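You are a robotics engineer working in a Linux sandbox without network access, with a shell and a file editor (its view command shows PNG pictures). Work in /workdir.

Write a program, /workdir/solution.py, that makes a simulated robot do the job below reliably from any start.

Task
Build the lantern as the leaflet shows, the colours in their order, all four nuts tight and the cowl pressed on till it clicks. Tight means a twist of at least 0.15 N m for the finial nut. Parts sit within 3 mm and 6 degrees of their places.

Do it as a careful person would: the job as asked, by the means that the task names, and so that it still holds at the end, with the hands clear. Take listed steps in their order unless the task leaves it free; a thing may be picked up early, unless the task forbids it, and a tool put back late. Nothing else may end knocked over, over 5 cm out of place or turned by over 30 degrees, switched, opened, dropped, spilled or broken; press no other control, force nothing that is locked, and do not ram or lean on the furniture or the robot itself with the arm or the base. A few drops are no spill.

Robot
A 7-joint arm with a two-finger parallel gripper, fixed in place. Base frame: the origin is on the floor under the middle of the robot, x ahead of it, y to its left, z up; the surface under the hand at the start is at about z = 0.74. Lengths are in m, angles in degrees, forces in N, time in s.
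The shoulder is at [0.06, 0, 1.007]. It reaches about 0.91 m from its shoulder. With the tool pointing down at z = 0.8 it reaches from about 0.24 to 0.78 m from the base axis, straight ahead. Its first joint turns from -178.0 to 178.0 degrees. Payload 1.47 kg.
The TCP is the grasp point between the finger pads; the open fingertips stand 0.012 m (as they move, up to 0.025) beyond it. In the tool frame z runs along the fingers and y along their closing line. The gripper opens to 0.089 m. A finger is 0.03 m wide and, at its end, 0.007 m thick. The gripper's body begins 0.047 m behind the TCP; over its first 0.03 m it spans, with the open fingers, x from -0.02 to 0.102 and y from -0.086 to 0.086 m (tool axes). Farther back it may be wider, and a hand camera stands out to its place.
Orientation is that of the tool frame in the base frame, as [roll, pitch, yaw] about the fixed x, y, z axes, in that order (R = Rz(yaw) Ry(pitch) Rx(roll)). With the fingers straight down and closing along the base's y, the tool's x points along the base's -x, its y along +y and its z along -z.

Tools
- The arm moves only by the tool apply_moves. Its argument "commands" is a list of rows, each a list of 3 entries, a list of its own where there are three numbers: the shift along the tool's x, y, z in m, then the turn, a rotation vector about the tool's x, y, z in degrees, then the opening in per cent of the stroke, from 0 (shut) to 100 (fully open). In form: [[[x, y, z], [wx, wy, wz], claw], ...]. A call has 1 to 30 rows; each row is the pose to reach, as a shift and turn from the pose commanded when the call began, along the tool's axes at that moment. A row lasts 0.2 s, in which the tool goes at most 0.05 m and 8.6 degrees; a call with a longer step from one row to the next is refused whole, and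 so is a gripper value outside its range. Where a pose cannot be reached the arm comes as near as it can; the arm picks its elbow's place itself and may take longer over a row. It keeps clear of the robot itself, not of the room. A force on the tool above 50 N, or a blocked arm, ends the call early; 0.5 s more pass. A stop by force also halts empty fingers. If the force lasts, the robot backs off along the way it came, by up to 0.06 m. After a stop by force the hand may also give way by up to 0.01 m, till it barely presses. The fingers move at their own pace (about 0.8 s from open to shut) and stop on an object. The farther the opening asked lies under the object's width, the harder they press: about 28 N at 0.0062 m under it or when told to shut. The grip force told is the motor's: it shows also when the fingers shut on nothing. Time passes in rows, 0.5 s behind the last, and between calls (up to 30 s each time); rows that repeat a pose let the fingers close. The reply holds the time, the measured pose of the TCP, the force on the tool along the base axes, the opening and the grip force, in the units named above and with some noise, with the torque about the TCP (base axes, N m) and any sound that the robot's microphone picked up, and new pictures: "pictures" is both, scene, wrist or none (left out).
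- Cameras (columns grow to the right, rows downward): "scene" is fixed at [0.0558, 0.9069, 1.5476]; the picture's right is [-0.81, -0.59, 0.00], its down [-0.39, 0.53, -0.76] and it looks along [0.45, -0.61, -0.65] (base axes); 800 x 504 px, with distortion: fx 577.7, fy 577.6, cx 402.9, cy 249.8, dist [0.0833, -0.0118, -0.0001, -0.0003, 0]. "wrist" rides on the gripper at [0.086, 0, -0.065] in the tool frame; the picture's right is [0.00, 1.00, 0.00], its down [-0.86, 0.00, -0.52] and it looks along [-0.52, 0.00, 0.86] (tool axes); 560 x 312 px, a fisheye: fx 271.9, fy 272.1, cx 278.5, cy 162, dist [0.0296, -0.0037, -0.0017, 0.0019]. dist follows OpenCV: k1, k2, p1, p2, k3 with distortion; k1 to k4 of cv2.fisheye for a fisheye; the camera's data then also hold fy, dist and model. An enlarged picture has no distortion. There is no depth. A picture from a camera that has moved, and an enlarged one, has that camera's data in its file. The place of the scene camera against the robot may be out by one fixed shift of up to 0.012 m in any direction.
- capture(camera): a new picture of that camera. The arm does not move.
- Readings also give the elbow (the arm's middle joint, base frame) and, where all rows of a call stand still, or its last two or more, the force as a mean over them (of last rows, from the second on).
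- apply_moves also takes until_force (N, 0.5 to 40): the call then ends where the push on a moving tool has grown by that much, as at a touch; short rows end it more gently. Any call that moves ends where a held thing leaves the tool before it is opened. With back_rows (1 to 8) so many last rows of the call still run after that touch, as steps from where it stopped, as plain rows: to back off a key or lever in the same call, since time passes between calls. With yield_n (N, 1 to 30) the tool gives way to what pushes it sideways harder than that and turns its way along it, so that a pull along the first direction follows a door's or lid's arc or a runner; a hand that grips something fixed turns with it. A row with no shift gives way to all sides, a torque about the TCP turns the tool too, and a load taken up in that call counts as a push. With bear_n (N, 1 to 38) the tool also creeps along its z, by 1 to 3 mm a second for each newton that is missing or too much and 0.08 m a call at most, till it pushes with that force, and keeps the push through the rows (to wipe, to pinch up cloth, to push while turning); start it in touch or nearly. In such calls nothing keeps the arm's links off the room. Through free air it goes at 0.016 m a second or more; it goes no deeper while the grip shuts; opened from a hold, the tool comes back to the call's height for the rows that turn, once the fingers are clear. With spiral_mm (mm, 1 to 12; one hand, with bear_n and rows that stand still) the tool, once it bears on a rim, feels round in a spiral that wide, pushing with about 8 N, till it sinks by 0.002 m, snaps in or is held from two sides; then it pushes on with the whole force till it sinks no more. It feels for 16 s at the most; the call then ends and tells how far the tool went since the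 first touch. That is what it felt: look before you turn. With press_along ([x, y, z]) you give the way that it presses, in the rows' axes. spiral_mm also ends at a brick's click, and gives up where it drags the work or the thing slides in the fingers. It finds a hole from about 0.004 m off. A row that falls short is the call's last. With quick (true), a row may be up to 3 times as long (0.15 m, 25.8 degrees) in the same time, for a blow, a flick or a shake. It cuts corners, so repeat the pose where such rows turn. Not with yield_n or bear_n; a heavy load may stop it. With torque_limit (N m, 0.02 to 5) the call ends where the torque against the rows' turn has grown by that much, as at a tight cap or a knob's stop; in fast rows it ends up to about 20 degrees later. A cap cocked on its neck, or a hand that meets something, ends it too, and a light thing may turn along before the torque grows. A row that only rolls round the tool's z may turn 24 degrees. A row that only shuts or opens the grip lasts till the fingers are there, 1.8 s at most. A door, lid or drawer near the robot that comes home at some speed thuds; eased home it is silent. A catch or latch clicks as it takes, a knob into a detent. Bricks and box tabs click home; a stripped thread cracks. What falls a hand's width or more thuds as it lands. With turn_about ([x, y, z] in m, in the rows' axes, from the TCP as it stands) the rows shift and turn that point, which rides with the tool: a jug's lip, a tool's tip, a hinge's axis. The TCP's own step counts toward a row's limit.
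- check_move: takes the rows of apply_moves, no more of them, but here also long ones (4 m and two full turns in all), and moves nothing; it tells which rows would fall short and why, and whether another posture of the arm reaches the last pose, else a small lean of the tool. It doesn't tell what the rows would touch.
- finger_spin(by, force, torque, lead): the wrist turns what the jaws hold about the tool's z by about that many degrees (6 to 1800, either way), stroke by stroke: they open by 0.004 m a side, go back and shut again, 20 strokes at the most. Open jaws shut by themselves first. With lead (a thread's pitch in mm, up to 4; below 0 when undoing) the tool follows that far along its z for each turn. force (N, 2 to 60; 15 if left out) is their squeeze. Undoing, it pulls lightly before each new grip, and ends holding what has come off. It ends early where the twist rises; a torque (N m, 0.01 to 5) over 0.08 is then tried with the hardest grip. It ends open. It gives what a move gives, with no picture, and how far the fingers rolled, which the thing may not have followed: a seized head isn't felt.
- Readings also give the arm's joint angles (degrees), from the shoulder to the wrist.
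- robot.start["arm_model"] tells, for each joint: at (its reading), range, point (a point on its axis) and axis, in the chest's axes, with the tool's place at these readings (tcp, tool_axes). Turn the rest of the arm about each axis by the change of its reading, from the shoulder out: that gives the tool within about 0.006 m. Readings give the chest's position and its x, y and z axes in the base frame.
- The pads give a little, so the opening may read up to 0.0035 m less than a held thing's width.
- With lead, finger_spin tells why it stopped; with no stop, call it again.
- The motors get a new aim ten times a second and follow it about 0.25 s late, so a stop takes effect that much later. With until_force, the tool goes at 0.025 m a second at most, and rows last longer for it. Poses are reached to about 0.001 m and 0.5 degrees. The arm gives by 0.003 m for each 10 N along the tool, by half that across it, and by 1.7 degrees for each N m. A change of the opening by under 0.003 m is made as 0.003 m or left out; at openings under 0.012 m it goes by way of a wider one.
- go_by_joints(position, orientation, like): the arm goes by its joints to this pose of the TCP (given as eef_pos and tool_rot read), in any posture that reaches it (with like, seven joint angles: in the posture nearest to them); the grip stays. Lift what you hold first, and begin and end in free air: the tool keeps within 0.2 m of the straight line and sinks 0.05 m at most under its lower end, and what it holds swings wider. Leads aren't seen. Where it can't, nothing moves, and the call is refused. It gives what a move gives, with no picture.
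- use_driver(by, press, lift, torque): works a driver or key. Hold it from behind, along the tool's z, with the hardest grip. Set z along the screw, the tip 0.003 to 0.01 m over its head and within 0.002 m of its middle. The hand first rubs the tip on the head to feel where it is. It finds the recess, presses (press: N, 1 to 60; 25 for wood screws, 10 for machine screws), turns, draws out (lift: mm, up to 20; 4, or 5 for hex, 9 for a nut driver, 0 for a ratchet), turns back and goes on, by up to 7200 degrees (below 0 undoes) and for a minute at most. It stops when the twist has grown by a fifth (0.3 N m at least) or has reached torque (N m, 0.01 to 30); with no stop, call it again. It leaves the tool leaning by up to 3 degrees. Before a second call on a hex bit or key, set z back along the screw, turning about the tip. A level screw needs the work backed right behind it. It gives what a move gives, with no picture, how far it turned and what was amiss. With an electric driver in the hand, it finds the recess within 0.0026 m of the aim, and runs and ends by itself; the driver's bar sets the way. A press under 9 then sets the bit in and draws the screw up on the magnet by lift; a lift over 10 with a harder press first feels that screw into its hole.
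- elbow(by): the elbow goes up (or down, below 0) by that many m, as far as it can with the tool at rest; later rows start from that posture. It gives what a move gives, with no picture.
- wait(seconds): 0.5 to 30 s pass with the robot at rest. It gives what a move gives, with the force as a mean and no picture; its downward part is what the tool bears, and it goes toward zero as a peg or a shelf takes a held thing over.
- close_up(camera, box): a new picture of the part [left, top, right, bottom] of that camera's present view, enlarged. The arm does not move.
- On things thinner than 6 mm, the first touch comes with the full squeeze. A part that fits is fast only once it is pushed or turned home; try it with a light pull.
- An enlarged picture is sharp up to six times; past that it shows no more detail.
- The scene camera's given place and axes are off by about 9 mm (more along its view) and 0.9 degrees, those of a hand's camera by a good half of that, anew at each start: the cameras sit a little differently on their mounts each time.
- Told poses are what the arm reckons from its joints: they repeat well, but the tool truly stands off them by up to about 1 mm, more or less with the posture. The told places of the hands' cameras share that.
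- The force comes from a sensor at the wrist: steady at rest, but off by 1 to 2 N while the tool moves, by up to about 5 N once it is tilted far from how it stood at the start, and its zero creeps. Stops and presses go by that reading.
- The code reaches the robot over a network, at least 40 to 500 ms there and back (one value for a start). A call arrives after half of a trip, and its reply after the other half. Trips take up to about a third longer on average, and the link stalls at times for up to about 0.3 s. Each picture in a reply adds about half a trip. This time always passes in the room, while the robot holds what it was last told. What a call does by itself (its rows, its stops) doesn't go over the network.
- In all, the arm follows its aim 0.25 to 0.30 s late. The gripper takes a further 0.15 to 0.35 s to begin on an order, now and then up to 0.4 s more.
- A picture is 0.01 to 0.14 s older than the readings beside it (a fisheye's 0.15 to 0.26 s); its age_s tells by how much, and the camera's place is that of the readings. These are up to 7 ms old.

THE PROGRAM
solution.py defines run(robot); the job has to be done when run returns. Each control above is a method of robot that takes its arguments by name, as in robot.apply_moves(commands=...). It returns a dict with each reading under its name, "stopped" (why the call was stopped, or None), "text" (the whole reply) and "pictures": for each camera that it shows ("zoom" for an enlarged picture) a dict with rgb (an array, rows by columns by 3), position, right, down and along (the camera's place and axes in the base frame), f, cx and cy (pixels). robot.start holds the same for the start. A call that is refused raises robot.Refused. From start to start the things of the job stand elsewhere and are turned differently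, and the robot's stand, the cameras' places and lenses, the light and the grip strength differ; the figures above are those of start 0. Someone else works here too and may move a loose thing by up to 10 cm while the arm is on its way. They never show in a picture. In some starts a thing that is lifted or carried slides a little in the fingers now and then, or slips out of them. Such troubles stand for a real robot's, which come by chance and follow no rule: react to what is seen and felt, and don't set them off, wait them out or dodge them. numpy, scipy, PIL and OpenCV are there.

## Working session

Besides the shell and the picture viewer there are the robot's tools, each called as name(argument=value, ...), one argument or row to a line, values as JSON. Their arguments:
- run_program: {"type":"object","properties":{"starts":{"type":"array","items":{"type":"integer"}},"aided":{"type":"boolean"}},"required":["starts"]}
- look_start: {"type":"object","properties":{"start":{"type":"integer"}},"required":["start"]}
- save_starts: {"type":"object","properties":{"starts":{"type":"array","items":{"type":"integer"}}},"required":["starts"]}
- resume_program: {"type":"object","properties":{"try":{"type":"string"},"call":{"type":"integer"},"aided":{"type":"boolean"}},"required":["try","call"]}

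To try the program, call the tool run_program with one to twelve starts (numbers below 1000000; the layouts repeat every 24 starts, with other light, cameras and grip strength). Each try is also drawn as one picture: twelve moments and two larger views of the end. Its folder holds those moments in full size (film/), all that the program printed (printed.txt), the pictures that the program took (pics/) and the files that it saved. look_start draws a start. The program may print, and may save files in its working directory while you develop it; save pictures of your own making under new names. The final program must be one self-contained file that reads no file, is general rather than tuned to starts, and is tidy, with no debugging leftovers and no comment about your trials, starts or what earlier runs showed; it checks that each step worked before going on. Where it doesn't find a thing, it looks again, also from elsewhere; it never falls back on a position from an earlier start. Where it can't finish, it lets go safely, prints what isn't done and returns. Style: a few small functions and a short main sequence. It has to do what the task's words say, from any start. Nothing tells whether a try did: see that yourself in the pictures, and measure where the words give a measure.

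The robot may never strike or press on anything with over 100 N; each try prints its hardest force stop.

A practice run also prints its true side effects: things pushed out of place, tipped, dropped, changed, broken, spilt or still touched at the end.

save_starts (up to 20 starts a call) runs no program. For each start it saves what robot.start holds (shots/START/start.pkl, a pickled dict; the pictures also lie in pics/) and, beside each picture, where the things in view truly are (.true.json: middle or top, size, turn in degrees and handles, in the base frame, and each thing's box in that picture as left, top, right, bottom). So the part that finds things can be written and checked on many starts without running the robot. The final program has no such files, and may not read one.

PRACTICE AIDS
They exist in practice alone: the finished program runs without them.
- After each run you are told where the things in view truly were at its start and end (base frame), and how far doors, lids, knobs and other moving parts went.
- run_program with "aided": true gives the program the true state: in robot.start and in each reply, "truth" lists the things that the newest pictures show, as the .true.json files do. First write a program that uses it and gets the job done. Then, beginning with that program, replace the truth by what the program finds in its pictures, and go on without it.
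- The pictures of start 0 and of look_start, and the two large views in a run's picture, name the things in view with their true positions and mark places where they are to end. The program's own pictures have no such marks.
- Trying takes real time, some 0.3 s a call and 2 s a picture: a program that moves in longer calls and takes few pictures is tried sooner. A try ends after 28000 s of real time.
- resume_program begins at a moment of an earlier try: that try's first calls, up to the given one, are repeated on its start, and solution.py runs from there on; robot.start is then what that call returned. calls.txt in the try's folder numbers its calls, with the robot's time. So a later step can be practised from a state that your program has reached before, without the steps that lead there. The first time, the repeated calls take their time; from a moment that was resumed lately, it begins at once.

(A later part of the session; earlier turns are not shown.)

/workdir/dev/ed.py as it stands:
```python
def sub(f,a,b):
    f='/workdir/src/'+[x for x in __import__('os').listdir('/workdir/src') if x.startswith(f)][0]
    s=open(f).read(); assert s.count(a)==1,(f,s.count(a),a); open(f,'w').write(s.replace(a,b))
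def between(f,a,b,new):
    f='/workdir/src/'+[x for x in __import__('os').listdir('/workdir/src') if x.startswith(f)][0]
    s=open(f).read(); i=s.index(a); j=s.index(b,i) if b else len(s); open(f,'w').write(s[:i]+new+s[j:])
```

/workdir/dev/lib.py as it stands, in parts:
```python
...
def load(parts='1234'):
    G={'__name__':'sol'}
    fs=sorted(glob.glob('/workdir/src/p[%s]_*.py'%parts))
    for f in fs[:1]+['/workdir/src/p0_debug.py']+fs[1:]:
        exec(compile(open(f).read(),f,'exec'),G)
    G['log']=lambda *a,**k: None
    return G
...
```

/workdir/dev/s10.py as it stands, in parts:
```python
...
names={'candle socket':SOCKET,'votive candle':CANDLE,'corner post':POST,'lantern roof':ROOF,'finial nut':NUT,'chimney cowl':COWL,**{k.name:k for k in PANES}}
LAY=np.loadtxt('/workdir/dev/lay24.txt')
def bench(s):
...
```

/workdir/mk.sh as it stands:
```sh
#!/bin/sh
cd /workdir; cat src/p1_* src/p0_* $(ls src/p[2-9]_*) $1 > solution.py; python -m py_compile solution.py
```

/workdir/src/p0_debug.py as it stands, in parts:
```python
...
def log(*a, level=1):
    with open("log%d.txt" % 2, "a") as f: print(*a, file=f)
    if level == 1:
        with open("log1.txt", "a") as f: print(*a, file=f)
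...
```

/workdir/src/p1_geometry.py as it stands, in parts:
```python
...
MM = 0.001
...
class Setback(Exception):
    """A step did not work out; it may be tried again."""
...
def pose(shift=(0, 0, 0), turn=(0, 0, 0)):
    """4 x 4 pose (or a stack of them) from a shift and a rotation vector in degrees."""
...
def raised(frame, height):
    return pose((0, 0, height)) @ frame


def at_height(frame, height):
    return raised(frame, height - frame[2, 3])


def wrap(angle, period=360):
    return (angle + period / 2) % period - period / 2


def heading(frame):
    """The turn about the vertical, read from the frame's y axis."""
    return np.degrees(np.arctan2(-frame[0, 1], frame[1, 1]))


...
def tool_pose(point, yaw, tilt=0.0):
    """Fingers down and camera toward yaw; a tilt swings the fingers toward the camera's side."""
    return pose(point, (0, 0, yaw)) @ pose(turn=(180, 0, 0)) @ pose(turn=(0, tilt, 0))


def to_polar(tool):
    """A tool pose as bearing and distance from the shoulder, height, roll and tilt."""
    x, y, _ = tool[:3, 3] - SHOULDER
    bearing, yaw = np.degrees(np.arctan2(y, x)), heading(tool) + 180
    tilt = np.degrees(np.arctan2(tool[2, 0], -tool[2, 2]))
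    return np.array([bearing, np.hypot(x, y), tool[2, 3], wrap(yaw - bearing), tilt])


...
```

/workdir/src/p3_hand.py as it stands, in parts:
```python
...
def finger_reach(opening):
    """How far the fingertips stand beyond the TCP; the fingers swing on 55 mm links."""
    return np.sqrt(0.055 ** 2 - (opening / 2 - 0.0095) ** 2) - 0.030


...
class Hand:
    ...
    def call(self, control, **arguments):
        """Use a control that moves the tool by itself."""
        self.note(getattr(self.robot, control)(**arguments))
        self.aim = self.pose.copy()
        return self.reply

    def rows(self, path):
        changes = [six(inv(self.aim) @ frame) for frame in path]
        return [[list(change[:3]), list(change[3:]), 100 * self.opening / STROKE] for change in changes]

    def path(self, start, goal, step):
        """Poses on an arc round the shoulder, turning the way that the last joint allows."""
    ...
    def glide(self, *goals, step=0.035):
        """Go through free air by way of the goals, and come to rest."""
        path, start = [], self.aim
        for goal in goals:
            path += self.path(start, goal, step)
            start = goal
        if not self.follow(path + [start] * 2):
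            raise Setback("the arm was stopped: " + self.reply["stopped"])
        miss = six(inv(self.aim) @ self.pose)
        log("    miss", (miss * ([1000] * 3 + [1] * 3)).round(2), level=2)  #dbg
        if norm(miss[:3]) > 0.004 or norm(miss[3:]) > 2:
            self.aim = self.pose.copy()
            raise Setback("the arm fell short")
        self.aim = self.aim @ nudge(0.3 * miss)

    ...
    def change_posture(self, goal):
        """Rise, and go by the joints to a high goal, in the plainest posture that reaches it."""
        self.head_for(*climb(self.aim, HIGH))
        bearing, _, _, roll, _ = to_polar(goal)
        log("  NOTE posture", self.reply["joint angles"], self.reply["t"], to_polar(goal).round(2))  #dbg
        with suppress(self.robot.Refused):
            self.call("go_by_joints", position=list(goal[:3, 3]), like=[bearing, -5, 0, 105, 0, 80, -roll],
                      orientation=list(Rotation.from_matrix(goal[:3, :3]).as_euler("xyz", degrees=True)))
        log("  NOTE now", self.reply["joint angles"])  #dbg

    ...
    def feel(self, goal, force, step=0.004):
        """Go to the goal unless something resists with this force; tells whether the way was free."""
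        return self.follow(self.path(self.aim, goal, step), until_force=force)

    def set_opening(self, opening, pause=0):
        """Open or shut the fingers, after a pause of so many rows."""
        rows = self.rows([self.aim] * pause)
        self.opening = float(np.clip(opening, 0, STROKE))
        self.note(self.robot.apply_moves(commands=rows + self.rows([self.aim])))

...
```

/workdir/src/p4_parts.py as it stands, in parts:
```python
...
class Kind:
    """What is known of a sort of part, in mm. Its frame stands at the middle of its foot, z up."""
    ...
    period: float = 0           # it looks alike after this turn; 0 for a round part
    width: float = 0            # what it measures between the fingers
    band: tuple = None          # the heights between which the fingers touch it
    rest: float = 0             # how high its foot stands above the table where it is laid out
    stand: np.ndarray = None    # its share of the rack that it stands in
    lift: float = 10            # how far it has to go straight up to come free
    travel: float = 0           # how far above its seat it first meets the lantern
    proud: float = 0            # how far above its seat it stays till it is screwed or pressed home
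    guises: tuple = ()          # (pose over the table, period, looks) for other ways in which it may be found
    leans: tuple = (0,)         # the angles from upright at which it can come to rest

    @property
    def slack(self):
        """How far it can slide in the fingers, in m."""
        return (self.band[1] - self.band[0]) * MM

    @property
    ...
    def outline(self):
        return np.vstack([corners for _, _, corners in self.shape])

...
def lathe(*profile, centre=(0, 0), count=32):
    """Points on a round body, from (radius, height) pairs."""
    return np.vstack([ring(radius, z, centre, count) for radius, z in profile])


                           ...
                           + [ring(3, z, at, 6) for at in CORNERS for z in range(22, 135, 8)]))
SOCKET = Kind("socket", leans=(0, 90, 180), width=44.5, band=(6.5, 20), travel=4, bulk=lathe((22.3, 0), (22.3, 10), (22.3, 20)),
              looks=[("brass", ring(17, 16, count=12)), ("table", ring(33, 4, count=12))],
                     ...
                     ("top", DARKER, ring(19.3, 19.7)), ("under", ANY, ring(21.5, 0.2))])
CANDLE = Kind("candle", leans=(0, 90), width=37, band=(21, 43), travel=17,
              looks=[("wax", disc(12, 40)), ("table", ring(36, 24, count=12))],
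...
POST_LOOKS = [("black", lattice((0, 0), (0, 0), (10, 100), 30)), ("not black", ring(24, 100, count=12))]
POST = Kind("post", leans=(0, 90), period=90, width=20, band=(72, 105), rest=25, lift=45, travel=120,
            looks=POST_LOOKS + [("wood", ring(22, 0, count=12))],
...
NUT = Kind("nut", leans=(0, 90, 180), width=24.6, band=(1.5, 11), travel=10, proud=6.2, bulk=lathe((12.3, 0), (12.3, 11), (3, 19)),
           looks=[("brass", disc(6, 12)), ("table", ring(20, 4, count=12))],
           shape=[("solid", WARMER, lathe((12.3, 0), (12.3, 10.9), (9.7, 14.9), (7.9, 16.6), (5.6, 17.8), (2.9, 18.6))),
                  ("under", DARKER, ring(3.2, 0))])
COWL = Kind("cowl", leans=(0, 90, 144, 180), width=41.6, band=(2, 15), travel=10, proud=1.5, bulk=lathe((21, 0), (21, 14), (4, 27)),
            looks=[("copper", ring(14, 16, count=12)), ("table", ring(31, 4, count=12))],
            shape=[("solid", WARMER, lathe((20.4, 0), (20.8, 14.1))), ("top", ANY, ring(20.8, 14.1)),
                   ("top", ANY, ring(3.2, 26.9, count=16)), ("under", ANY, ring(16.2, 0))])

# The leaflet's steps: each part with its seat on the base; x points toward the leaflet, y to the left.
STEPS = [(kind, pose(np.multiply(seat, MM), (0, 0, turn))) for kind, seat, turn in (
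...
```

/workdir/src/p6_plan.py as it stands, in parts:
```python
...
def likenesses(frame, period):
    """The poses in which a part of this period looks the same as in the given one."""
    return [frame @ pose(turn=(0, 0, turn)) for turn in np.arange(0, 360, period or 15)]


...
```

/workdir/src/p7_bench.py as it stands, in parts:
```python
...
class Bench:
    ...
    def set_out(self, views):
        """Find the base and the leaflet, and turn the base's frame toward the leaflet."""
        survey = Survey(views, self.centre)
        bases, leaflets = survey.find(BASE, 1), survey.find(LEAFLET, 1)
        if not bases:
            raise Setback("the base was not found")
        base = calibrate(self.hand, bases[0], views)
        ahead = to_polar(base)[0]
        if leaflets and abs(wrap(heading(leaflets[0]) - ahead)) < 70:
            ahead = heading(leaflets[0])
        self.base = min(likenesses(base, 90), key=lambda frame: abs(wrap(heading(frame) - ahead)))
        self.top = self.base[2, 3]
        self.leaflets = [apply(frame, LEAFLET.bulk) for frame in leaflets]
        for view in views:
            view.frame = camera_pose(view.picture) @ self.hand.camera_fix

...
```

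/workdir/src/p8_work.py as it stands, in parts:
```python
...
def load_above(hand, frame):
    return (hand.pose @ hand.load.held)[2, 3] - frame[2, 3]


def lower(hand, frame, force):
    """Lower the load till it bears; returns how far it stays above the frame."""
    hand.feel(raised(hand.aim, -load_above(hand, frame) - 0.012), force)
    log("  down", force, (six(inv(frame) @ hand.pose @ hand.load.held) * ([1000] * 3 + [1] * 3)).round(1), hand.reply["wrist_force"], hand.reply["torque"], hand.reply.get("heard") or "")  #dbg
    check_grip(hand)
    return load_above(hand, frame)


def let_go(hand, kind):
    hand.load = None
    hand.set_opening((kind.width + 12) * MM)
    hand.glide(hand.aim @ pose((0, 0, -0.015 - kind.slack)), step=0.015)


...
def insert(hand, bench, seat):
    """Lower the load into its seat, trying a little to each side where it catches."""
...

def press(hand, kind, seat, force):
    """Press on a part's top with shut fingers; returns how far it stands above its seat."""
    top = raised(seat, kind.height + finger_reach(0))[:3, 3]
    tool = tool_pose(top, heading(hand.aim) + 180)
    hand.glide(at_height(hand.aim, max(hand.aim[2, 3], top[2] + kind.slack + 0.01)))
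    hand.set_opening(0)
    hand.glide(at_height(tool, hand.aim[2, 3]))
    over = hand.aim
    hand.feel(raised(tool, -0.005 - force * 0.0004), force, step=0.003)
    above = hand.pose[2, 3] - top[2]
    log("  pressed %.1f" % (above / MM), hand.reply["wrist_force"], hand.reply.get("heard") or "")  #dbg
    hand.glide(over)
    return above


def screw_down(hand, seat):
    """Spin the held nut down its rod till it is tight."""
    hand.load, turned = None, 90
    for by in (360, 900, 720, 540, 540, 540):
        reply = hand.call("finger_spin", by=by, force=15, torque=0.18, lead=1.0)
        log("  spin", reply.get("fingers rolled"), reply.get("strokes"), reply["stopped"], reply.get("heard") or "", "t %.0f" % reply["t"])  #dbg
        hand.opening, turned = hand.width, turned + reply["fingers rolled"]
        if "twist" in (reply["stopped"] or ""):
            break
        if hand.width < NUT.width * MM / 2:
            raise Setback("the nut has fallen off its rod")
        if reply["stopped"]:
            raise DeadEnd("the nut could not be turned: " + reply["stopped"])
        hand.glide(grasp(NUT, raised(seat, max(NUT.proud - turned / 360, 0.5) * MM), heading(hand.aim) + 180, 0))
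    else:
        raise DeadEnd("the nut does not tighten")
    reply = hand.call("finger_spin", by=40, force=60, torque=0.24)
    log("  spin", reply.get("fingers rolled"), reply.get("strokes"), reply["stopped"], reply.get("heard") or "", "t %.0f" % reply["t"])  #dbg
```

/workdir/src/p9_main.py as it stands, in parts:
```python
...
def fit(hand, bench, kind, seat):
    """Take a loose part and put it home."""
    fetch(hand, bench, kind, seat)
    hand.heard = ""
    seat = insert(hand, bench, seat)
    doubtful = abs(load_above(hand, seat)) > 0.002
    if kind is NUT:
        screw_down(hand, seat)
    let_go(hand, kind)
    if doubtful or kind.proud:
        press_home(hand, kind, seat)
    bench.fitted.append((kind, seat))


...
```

```bash
cd /workdir && cp -r src /tmp/src_040 && cat > /tmp/e.py <<'E'
import sys; sys.path.insert(0,'/workdir/dev')
from ed import *
# pressing gap
sub('p4',"    guises: tuple = ()  ","    gap: float = 0              # how far apart the fingertips are when they press on its top\n    guises: tuple = ()  ")
sub('p4','SOCKET = Kind("socket", leans=(0, 90, 180), width=44.5, band=(6.5, 20), travel=4, bulk=lathe((22.3, 0), (22.3, 10), (22.3, 20)),',
 'SOCKET = Kind("socket", leans=(0, 90, 180), width=44.5, band=(6.5, 20), travel=4, gap=30,\n              bulk=lathe((22.3, 0), (22.3, 10), (22.3, 20)),')
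sub('p4','band=(21, 43), travel=17,','band=(21, 43), travel=17, gap=13,')
sub('p4','rest=25, lift=45, travel=120,','rest=25, lift=45, travel=120, gap=12,')
between('p8','def press(','def screw_down','''def press(hand, kind, seat, force):
    """Press on a part's top with the fingertips; returns how far it stands above its seat."""
    top = raised(seat, kind.outline[:, 2].max() + finger_reach(kind.gap * MM))[:3, 3]
    tool = tool_pose(top, heading(hand.aim) + 180)
    hand.glide(at_height(hand.aim, max(hand.aim[2, 3], top[2] + kind.slack + 0.01)))
    hand.set_opening(kind.gap * MM)
    hand.glide(at_height(tool, hand.aim[2, 3]))
    over = hand.aim
    if not hand.feel(raised(tool, -0.005 - force * 0.0004), force, step=0.003):
        log("  stop at %.1f" % ((hand.pose[2, 3] - top[2]) / MM), hand.reply["wrist_force"], hand.reply.get("heard") or "")  #dbg
        hand.call("apply_moves", commands=hand.rows([hand.aim] * 6), bear_n=4)
    above = hand.pose[2, 3] - top[2]
    log("  pressed %.1f" % (above / MM), hand.reply["wrist_force"], "snap" * ("snap" in hand.heard))  #dbg
    hand.call("apply_moves", commands=hand.rows(hand.path(hand.aim, over, 0.02) + [over] * 2))
    return above


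''')
sub('p8','''    """Spin the held nut down its rod till it is tight."""''','''    """Spin the held nut down its rod till it is tight; returns how far it has turned."""''')
sub('p8','''torque=0.24)
    log("  spin", reply.get("fingers rolled"), reply.get("strokes"), reply["stopped"], reply.get("heard") or "", "t %.0f" % reply["t"])  #dbg
''','''torque=0.24)
    log("  spin", reply.get("fingers rolled"), reply.get("strokes"), reply["stopped"], reply.get("heard") or "", "t %.0f" % reply["t"])  #dbg
    return turned
''')
sub('p8','''-load_above(hand, frame) - 0.012), force)''','''-load_above(hand, frame) - hand.load.kind.slack - 0.008), force)''')
sub('p9','''    doubtful = abs(load_above(hand, seat)) > 0.002
    if kind is NUT:
        screw_down(hand, seat)
    let_go(hand, kind)
    if doubtful or kind.proud:
''','''    if kind is NUT:
        home = screw_down(hand, seat) > 360 * (NUT.proud - 1)
    else:
        home = abs(load_above(hand, seat)) < 0.002 and kind is not COWL
    let_go(hand, kind)
    if not home:
''')
between('p3','        with suppress(self.robot.Refused):\n            self.call("go_by_joints"','        log("  NOTE now"','''        angles = Rotation.from_matrix(goal[:3, :3]).as_euler("xyz", degrees=True)
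        for wish in ({"like": [bearing, -5, 0, 105, 0, 80, -roll]}, {}):
            with suppress(self.robot.Refused):
                self.call("go_by_joints", position=list(goal[:3, 3]), orientation=list(angles), **wish)
                break
''')
sub('p3','"""Rise, and go by the joints to a high goal, in the plainest posture that reaches it."""','"""Rise, and go by the joints to a high goal: in a plain posture if that reaches it, else in any."""')
sub('p3','''            raise Setback("the arm fell short")''','''            raise FellShort("the arm fell short")''') if 0 else None
sub('p3','if norm(miss[:3]) > 0.004 or norm(miss[3:]) > 2:','if norm(miss[:3]) > 0.007 or norm(miss[3:]) > 3:')
between('p7','        ahead = to_polar(base)[0]','        self.top =','''        self.base = min(likenesses(base, 90), key=lambda frame: abs(wrap(heading(frame) - to_polar(base)[0])))
''')
sub('p7',"and turn the base's frame toward the leaflet.","and turn the base's x away from the robot.")
sub('p4',"x points toward the leaflet, y to the left.","x points away from the robot, y to the left.")
E
python /tmp/e.py && ./mk.sh && grep -n "lower\b\|def lower" -A3 src/p8_work.py | head -30
```

```text
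144:def lower(hand, frame, force):
145-    """Lower the load till it bears; returns how far it stays above the frame."""
146-    hand.feel(raised(hand.aim, -load_above(hand, frame) - hand.load.kind.slack - 0.008), force)
147-    log("  down", force, (six(inv(frame) @ hand.pose @ hand.load.held) * ([1000] * 3 + [1] * 3)).round(1), hand.reply["wrist_force"], hand.reply["torque"], hand.reply.get("heard") or "")  #dbg
--
188:        sunk = lower(hand, seat, 6) < allowed or lower(hand, seat, 12) < allowed
189-        if sunk and (kind is not NUT or catch_thread(hand)):
190-            return seat
191-        hand.glide(at_height(hand.aim, height), step=0.012)
```

run_program(
  starts=[45,21,61,12,64,66,55,56],
  aided=true,
)

```text
start 45: the program ran to its end; ended at 1674 s after 413 calls; force stops 0; side effects: none; picture: runs/041_start45/film.png
truly, at the start (base frame, m): candle socket middle [0.203, 0.702, 0.75], turned -82.0 degrees; votive candle middle [0.462, 0.433, 0.767], turned -70.0 degrees; corner post middle [0.427, 0.55, 0.818], turned 6.0 degrees; blue pane middle [0.014, 0.595, 0.802], turned -9.0 degrees; corner post middle [0.487, 0.555, 0.818], turned 6.0 degrees; yellow pane middle [-0.001, 0.496, 0.802], turned -9.0 degrees; corner post middle [0.547, 0.561, 0.818], turned 6.0 degrees; red pane middle [0.022, 0.644, 0.802], turned -9.0 degrees; corner post middle [0.606, 0.567, 0.818], turned 6.0 degrees; green pane middle [0.006, 0.546, 0.802], turned -9.0 degrees; lantern roof middle [-0.215, 0.51, 0.766], turned 58.0 degrees; finial nut middle [0.481, 0.692, 0.749], turned -66.0 degrees; finial nut middle [0.391, 0.383, 0.749], turned -99.0 degrees; finial nut middle [0.317, 0.421, 0.749], turned 98.0 degrees; finial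 nut middle [0.534, 0.345, 0.749], turned -31.0 degrees; chimney cowl middle [0.239, 0.361, 0.753], turned -29.0 degrees
truly, at the end (base frame, m): blue pane middle [0.2, 0.453, 0.809], turned -180.0 degrees; corner post middle [0.248, 0.548, 0.807], turned 90.0 degrees; yellow pane middle [0.248, 0.5, 0.809], turned -90.0 degrees; corner post middle [0.152, 0.452, 0.807], turned 90.0 degrees; corner post middle [0.248, 0.452, 0.807], turned 89.0 degrees; lantern roof middle [0.2, 0.501, 0.885], turned 0.0 degrees; finial nut middle [0.248, 0.452, 0.875], turned -43.0 degrees; finial nut middle [0.248, 0.548, 0.875], turned -101.0 degrees; finial nut middle [0.152, 0.548, 0.875], turned 152.0 degrees; finial nut middle [0.152, 0.452, 0.875], turned 10.0 degrees; chimney cowl middle [0.2, 0.501, 0.915], turned 91.0 degrees; lantern base middle [0.2, 0.5, 0.807], turned 0.0 degrees; slotted block middle [0.01, 0.57, 0.756], turned -9.0 degrees
Setback with the post: the arm was stopped: stopped in row 10: the held thing left the tool; the commanded pose is now the measured one
Setback with the post: the arm was stopped: stopped in row 16: the held thing left the tool; the commanded pose is now the measured one
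Setback with the post: the post is not where it was seen
The lantern is built.

start 21: the program ran to its end; ended at 708 s after 338 calls; force stops 0; side effects: none; picture: runs/041_start21/film.png
truly, at the start (base frame, m): candle socket middle [0.203, 0.702, 0.75], turned -82.0 degrees; votive candle middle [0.462, 0.433, 0.767], turned -70.0 degrees; corner post middle [0.427, 0.55, 0.818], turned 6.0 degrees; blue pane middle [0.014, 0.595, 0.802], turned -9.0 degrees; corner post middle [0.487, 0.555, 0.818], turned 6.0 degrees; yellow pane middle [-0.001, 0.496, 0.802], turned -9.0 degrees; corner post middle [0.547, 0.561, 0.818], turned 6.0 degrees; red pane middle [0.022, 0.644, 0.802], turned -9.0 degrees; corner post middle [0.606, 0.567, 0.818], turned 6.0 degrees; green pane middle [0.006, 0.546, 0.802], turned -9.0 degrees; lantern roof middle [-0.215, 0.51, 0.766], turned 58.0 degrees; finial nut middle [0.481, 0.692, 0.749], turned -66.0 degrees; finial nut middle [0.391, 0.383, 0.749], turned -99.0 degrees; finial nut middle [0.317, 0.421, 0.749], turned 98.0 degrees; finial nut middle [0.534, 0.345, 0.749], turned -31.0 degrees; chimney cowl middle [0.239, 0.361, 0.753], turned -29.0 degrees
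truly, at the end (base frame, m): votive candle middle [0.201, 0.5, 0.785], turned -40.0 degrees; corner post middle [0.152, 0.549, 0.807], turned 90.0 degrees; blue pane middle [0.201, 0.452, 0.809], turned -180.0 degrees; corner post middle [0.248, 0.548, 0.807], turned 89.0 degrees; yellow pane middle [0.249, 0.5, 0.809], turned -90.0 degrees; corner post middle [0.152, 0.452, 0.807], turned 91.0 degrees; red pane middle [0.2, 0.549, 0.809], turned 180.0 degrees; corner post middle [0.248, 0.452, 0.807], turned 89.0 degrees; green pane middle [0.152, 0.5, 0.809], turned -90.0 degrees; lantern roof middle [-0.145, 0.532, 0.782], turned 52.0 degrees; finial nut middle [0.481, 0.692, 0.749], turned -66.0 degrees; finial nut middle [0.391, 0.383, 0.749], turned -99.0 degrees; finial nut middle [0.317, 0.421, 0.749], turned 98.0 degrees; finial nut middle [0.534, 0.345, 0.749], turned -31.0 degrees; chimney cowl middle [0.239, 0.361, 0.753], turned -29.0 degrees; slotted block middle [0.011, 0.57, 0.756], turned -9.0 degrees
Setback with the post: the arm was stopped: stopped in row 6: the held thing left the tool; the commanded pose is now the measured one
Setback with the roof: the arm was stopped: stopped in row 4: the held thing left the tool; the commanded pose is now the measured one
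Setback with the roof: the arm was stopped: stopped in row 13: the held thing left the tool; the commanded pose is now the measured one
Setback with the roof: the roof is not where it was seen
Setback with the roof: the roof is not where it was seen
Setback with the roof: the roof is not where it was seen
Setback with the roof: the roof is not where it was seen
Stopped: the roof could not be fitted. Not fitted: roof, nut, nut, nut, nut, cowl

start 61: the program ran to its end; ended at 1453 s after 322 calls; force stops 0; side effects: none; picture: runs/041_start61/film.png
truly, at the start (base frame, m): candle socket middle [0.365, 0.311, 0.75], turned 170.0 degrees; votive candle middle [0.286, 0.035, 0.767], turned -31.0 degrees; corner post middle [0.687, 0.083, 0.818], turned -83.0 degrees; blue pane middle [0.489, 0.432, 0.802], turned -78.0 degrees; corner post middle [0.695, 0.023, 0.818], turned -83.0 degrees; yellow pane middle [0.391, 0.412, 0.802], turned -78.0 degrees; corner post middle [0.703, -0.036, 0.818], turned -83.0 degrees; red pane middle [0.538, 0.443, 0.802], turned -78.0 degrees; corner post middle [0.71, -0.096, 0.818], turned -83.0 degrees; green pane middle [0.44, 0.422, 0.802], turned -78.0 degrees; lantern roof middle [0.595, 0.611, 0.766], turned 12.0 degrees; finial nut middle [0.511, 0.086, 0.749], turned 125.0 degrees; finial nut middle [0.647, 0.181, 0.749], turned 36.0 degrees; finial nut middle [0.371, 0.114, 0.749], turned -121.0 degrees; finial nut middle [0.495, -0.032, 0.749], turned -141.0 degrees; chimney cowl middle [0.367, 0.04, 0.753], turned 0.0 degrees
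truly, at the end (base frame, m): corner post middle [0.548, 0.248, 0.807], turned 179.0 degrees; blue pane middle [0.452, 0.2, 0.809], turned -90.0 degrees; corner post middle [0.452, 0.248, 0.807], turned 1.0 degrees; corner post middle [0.452, 0.152, 0.807], turned -91.0 degrees; green pane middle [0.5, 0.248, 0.809], turned -180.0 degrees; lantern roof middle [0.5, 0.199, 0.885], turned 0.0 degrees; finial nut middle [0.452, 0.248, 0.875], turned 178.0 degrees; finial nut middle [0.452, 0.152, 0.875], turned 13.0 degrees; finial nut middle [0.548, 0.248, 0.875], turned -111.0 degrees; finial nut middle [0.548, 0.152, 0.875], turned -146.0 degrees; chimney cowl middle [0.5, 0.199, 0.915], turned 29.0 degrees; lantern base middle [0.5, 0.2, 0.807], turned -90.0 degrees; slotted block middle [0.464, 0.427, 0.756], turned -78.0 degrees; post block middle [0.698, -0.006, 0.77], turned -83.0 degrees
Setback with the candle: the candle is not where it was seen
The lantern is built.

start 12: the program ran to its end; ended at 1516 s after 364 calls; force stops 0; side effects: none; picture: runs/041_start12/film.png
truly, at the start (base frame, m): candle socket middle [0.535, 0.037, 0.75], turned 12.0 degrees; votive candle middle [0.62, 0.024, 0.767], turned 68.0 degrees; corner post middle [0.734, 0.027, 0.818], turned -78.0 degrees; blue pane middle [0.645, 0.395, 0.802], turned -90.0 degrees; corner post middle [0.747, -0.032, 0.818], turned -78.0 degrees; yellow pane middle [0.545, 0.395, 0.802], turned -90.0 degrees; corner post middle [0.76, -0.09, 0.818], turned -78.0 degrees; red pane middle [0.695, 0.395, 0.802], turned -90.0 degrees; corner post middle [0.773, -0.149, 0.818], turned -78.0 degrees; green pane middle [0.595, 0.395, 0.802], turned -90.0 degrees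; lantern roof middle [0.61, 0.599, 0.766], turned -142.0 degrees; finial nut middle [0.49, 0.266, 0.749], turned 131.0 degrees; finial nut middle [0.537, 0.29, 0.749], turned -92.0 degrees; finial nut middle [0.613, -0.092, 0.749], turned 79.0 degrees; finial nut middle [0.714, -0.241, 0.749], turned 162.0 degrees; chimney cowl middle [0.588, -0.222, 0.753], turned 146.0 degrees
truly, at the end (base frame, m): corner post middle [0.698, 0.248, 0.807], turned 0.0 degrees; blue pane middle [0.601, 0.199, 0.809], turned -90.0 degrees; corner post middle [0.601, 0.248, 0.807], turned 0.0 degrees; corner post middle [0.601, 0.152, 0.807], turned -90.0 degrees; green pane middle [0.649, 0.248, 0.809], turned -180.0 degrees; lantern roof middle [0.65, 0.2, 0.885], turned 180.0 degrees; finial nut middle [0.698, 0.248, 0.875], turned 76.0 degrees; finial nut middle [0.698, 0.152, 0.875], turned -127.0 degrees; finial nut middle [0.602, 0.248, 0.875], turned 89.0 degrees; finial nut middle [0.602, 0.152, 0.875], turned 171.0 degrees; chimney cowl middle [0.65, 0.2, 0.915], turned -169.0 degrees; lantern base middle [0.65, 0.2, 0.807], turned -90.0 degrees; slotted block middle [0.62, 0.395, 0.756], turned -90.0 degrees; post block middle [0.754, -0.061, 0.77], turned -78.0 degrees
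Setback with the nut: the nut has been moved
The lantern is built.

start 64: the program ran to its end; ended at 1383 s after 323 calls; force stops 0; side effects: none; picture: runs/041_start64/film.png
truly, at the start (base frame, m): candle socket middle [0.716, 0.047, 0.75], turned -44.0 degrees; votive candle middle [0.412, -0.367, 0.767], turned -93.0 degrees; corner post middle [0.665, -0.089, 0.818], turned -89.0 degrees; blue pane middle [0.641, 0.327, 0.802], turned -100.0 degrees; corner post middle [0.666, -0.149, 0.818], turned -89.0 degrees; yellow pane middle [0.542, 0.345, 0.802], turned -100.0 degrees; corner post middle [0.668, -0.209, 0.818], turned -89.0 degrees; red pane middle [0.69, 0.318, 0.802], turned -100.0 degrees; corner post middle [0.669, -0.269, 0.818], turned -89.0 degrees; green pane middle [0.591, 0.336, 0.802], turned -100.0 degrees; lantern roof middle [0.52, 0.513, 0.766], turned -8.0 degrees; finial nut middle [0.548, -0.1, 0.749], turned 133.0 degrees; finial nut middle [0.591, -0.05, 0.749], turned 111.0 degrees; finial nut middle [0.416, 0.175, 0.749], turned -61.0 degrees; finial nut middle [0.755, -0.333, 0.749], turned -34.0 degrees; chimney cowl middle [0.544, -0.183, 0.753], turned -165.0 degrees
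truly, at the end (base frame, m): blue pane middle [0.503, 0.1, 0.809], turned -90.0 degrees; corner post middle [0.598, 0.051, 0.807], turned 0.0 degrees; yellow pane middle [0.551, 0.052, 0.809], turned 180.0 degrees; corner post middle [0.502, 0.148, 0.807], turned 0.0 degrees; corner post middle [0.502, 0.052, 0.807], turned -90.0 degrees; lantern roof middle [0.55, 0.099, 0.885], turned 0.0 degrees; finial nut middle [0.598, 0.052, 0.875], turned 143.0 degrees; finial nut middle [0.502, 0.148, 0.875], turned 136.0 degrees; finial nut middle [0.598, 0.148, 0.875], turned -96.0 degrees; finial nut middle [0.502, 0.052, 0.875], turned -28.0 degrees; chimney cowl middle [0.55, 0.099, 0.915], turned -135.0 degrees; lantern base middle [0.55, 0.1, 0.807], turned -90.0 degrees; slotted block middle [0.616, 0.332, 0.756], turned -100.0 degrees
Setback with the candle: the candle has been moved
The lantern is built.

start 66: the program ran to its end; ended at 1418 s after 301 calls; force stops 0; side effects: none; picture: runs/041_start66/film.png
truly, at the start (base frame, m): candle socket middle [0.407, 0.152, 0.75], turned -177.0 degrees; votive candle middle [0.438, -0.269, 0.767], turned 115.0 degrees; corner post middle [0.638, 0.039, 0.818], turned -89.0 degrees; blue pane middle [0.673, 0.39, 0.802], turned -103.0 degrees; corner post middle [0.639, -0.021, 0.818], turned -89.0 degrees; yellow pane middle [0.575, 0.412, 0.802], turned -103.0 degrees; corner post middle [0.64, -0.081, 0.818], turned -89.0 degrees; red pane middle [0.722, 0.379, 0.802], turned -103.0 degrees; corner post middle [0.641, -0.141, 0.818], turned -89.0 degrees; green pane middle [0.624, 0.401, 0.802], turned -103.0 degrees; lantern roof middle [0.591, 0.592, 0.766], turned 118.0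 degrees; finial nut middle [0.672, 0.132, 0.749], turned -159.0 degrees; finial nut middle [0.498, 0.044, 0.749], turned -163.0 degrees; finial nut middle [0.425, -0.061, 0.749], turned 34.0 degrees; finial nut middle [0.754, -0.079, 0.749], turned -44.0 degrees; chimney cowl middle [0.448, -0.121, 0.753], turned 114.0 degrees
truly, at the end (base frame, m): corner post middle [0.598, 0.248, 0.807], turned 0.0 degrees; corner post middle [0.502, 0.248, 0.807], turned 1.0 degrees; corner post middle [0.502, 0.152, 0.807], turned -90.0 degrees; green pane middle [0.55, 0.248, 0.809], turned 180.0 degrees; lantern roof middle [0.549, 0.2, 0.885], turned 90.0 degrees; finial nut middle [0.502, 0.248, 0.875], turned -135.0 degrees; finial nut middle [0.598, 0.152, 0.875], turned -169.0 degrees; finial nut middle [0.598, 0.248, 0.875], turned 75.0 degrees; finial nut middle [0.502, 0.152, 0.875], turned -51.0 degrees; chimney cowl middle [0.549, 0.2, 0.915], turned 144.0 degrees; lantern base middle [0.55, 0.2, 0.807], turned -90.0 degrees; slotted block middle [0.648, 0.395, 0.756], turned -103.0 degrees; post block middle [0.639, -0.051, 0.77], turned -89.0 degrees
The lantern is built.

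start 55: the program ran to its end; ended at 1412 s after 316 calls; force stops 0; side effects: none; picture: runs/041_start55/film.png
truly, at the start (base frame, m): candle socket middle [0.492, 0.025, 0.75], turned 103.0 degrees; votive candle middle [0.784, 0.022, 0.767], turned 93.0 degrees; corner post middle [0.63, 0.016, 0.818], turned -89.0 degrees; blue pane middle [0.504, 0.375, 0.802], turned -103.0 degrees; corner post middle [0.631, -0.044, 0.818], turned -89.0 degrees; yellow pane middle [0.407, 0.398, 0.802], turned -103.0 degrees; corner post middle [0.632, -0.104, 0.818], turned -89.0 degrees; red pane middle [0.553, 0.364, 0.802], turned -103.0 degrees; corner post middle [0.634, -0.164, 0.818], turned -89.0 degrees; green pane middle [0.456, 0.386, 0.802], turned -103.0 degrees; lantern roof middle [0.539, 0.614, 0.766], turned -40.0 degrees; finial nut middle [0.707, 0.206, 0.749], turned 31.0 degrees; finial nut middle [0.419, -0.1, 0.749], turned -31.0 degrees; finial nut middle [0.777, -0.12, 0.749], turned 137.0 degrees; finial nut middle [0.693, 0.096, 0.749], turned 68.0 degrees; chimney cowl middle [0.405, 0.248, 0.753], turned 152.0 degrees
truly, at the end (base frame, m): corner post middle [0.598, 0.249, 0.807], turned 180.0 degrees; blue pane middle [0.502, 0.2, 0.809], turned -90.0 degrees; corner post middle [0.502, 0.248, 0.807], turned 1.0 degrees; corner post middle [0.502, 0.153, 0.807], turned -90.0 degrees; green pane middle [0.55, 0.249, 0.809], turned -180.0 degrees; lantern roof middle [0.55, 0.201, 0.885], turned -90.0 degrees; finial nut middle [0.502, 0.248, 0.875], turned 11.0 degrees; finial nut middle [0.598, 0.248, 0.875], turned -20.0 degrees; finial nut middle [0.502, 0.152, 0.875], turned 148.0 degrees; finial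 nut middle [0.598, 0.152, 0.875], turned 48.0 degrees; chimney cowl middle [0.55, 0.201, 0.915], turned 30.0 degrees; lantern base middle [0.55, 0.2, 0.807], turned -90.0 degrees; slotted block middle [0.48, 0.381, 0.756], turned -103.0 degrees
Setback with the nut: the nut has been moved
The lantern is built.

start 56: the program ran to its end; ended at 1657 s after 367 calls; force stops 0; side effects: none; picture: runs/041_start56/film.png
truly, at the start (base frame, m): candle socket middle [0.419, -0.136, 0.75], turned 59.0 degrees; votive candle middle [0.468, 0.099, 0.767], turned 13.0 degrees; corner post middle [0.662, 0.075, 0.818], turned -102.0 degrees; blue pane middle [0.502, 0.468, 0.802], turned -67.0 degrees; corner post middle [0.649, 0.016, 0.818], turned -102.0 degrees; yellow pane middle [0.41, 0.429, 0.802], turned -67.0 degrees; corner post middle [0.636, -0.042, 0.818], turned -102.0 degrees; red pane middle [0.548, 0.488, 0.802], turned -67.0 degrees; corner post middle [0.623, -0.101, 0.818], turned -102.0 degrees; green pane middle [0.456, 0.449, 0.802], turned -67.0 degrees; lantern roof middle [0.493, 0.643, 0.766], turned -1.0 degrees; finial nut middle [0.434, 0.167, 0.749], turned 101.0 degrees; finial nut middle [0.447, -0.06, 0.749], turned 67.0 degrees; finial nut middle [0.748, 0.203, 0.749], turned 94.0 degrees; finial nut middle [0.525, -0.079, 0.749], turned -25.0 degrees; chimney cowl middle [0.423, 0.281, 0.753], turned 114.0 degrees
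truly, at the end (base frame, m): corner post middle [0.502, 0.202, 0.807], turned -90.0 degrees; blue pane middle [0.502, 0.249, 0.809], turned -90.0 degrees; corner post middle [0.502, 0.297, 0.807], turned -180.0 degrees; corner post middle [0.598, 0.297, 0.807], turned -180.0 degrees; green pane middle [0.55, 0.297, 0.809], turned 180.0 degrees; lantern roof middle [0.55, 0.25, 0.885], turned 0.0 degrees; finial nut middle [0.598, 0.202, 0.875], turned -111.0 degrees; finial nut middle [0.598, 0.298, 0.875], turned 85.0 degrees; finial nut middle [0.502, 0.202, 0.875], turned 70.0 degrees; finial nut middle [0.502, 0.298, 0.875], turned -31.0 degrees; chimney cowl middle [0.55, 0.25, 0.915], turned -6.0 degrees; lantern base middle [0.55, 0.25, 0.807], turned -90.0 degrees; slotted block middle [0.478, 0.458, 0.756], turned -67.0 degrees; post block middle [0.642, -0.013, 0.77], turned -102.0 degrees
Setback with the nut: the arm was stopped: stopped in row 7: the held thing left the tool; the commanded pose is now the measured one
The lantern is built.
```

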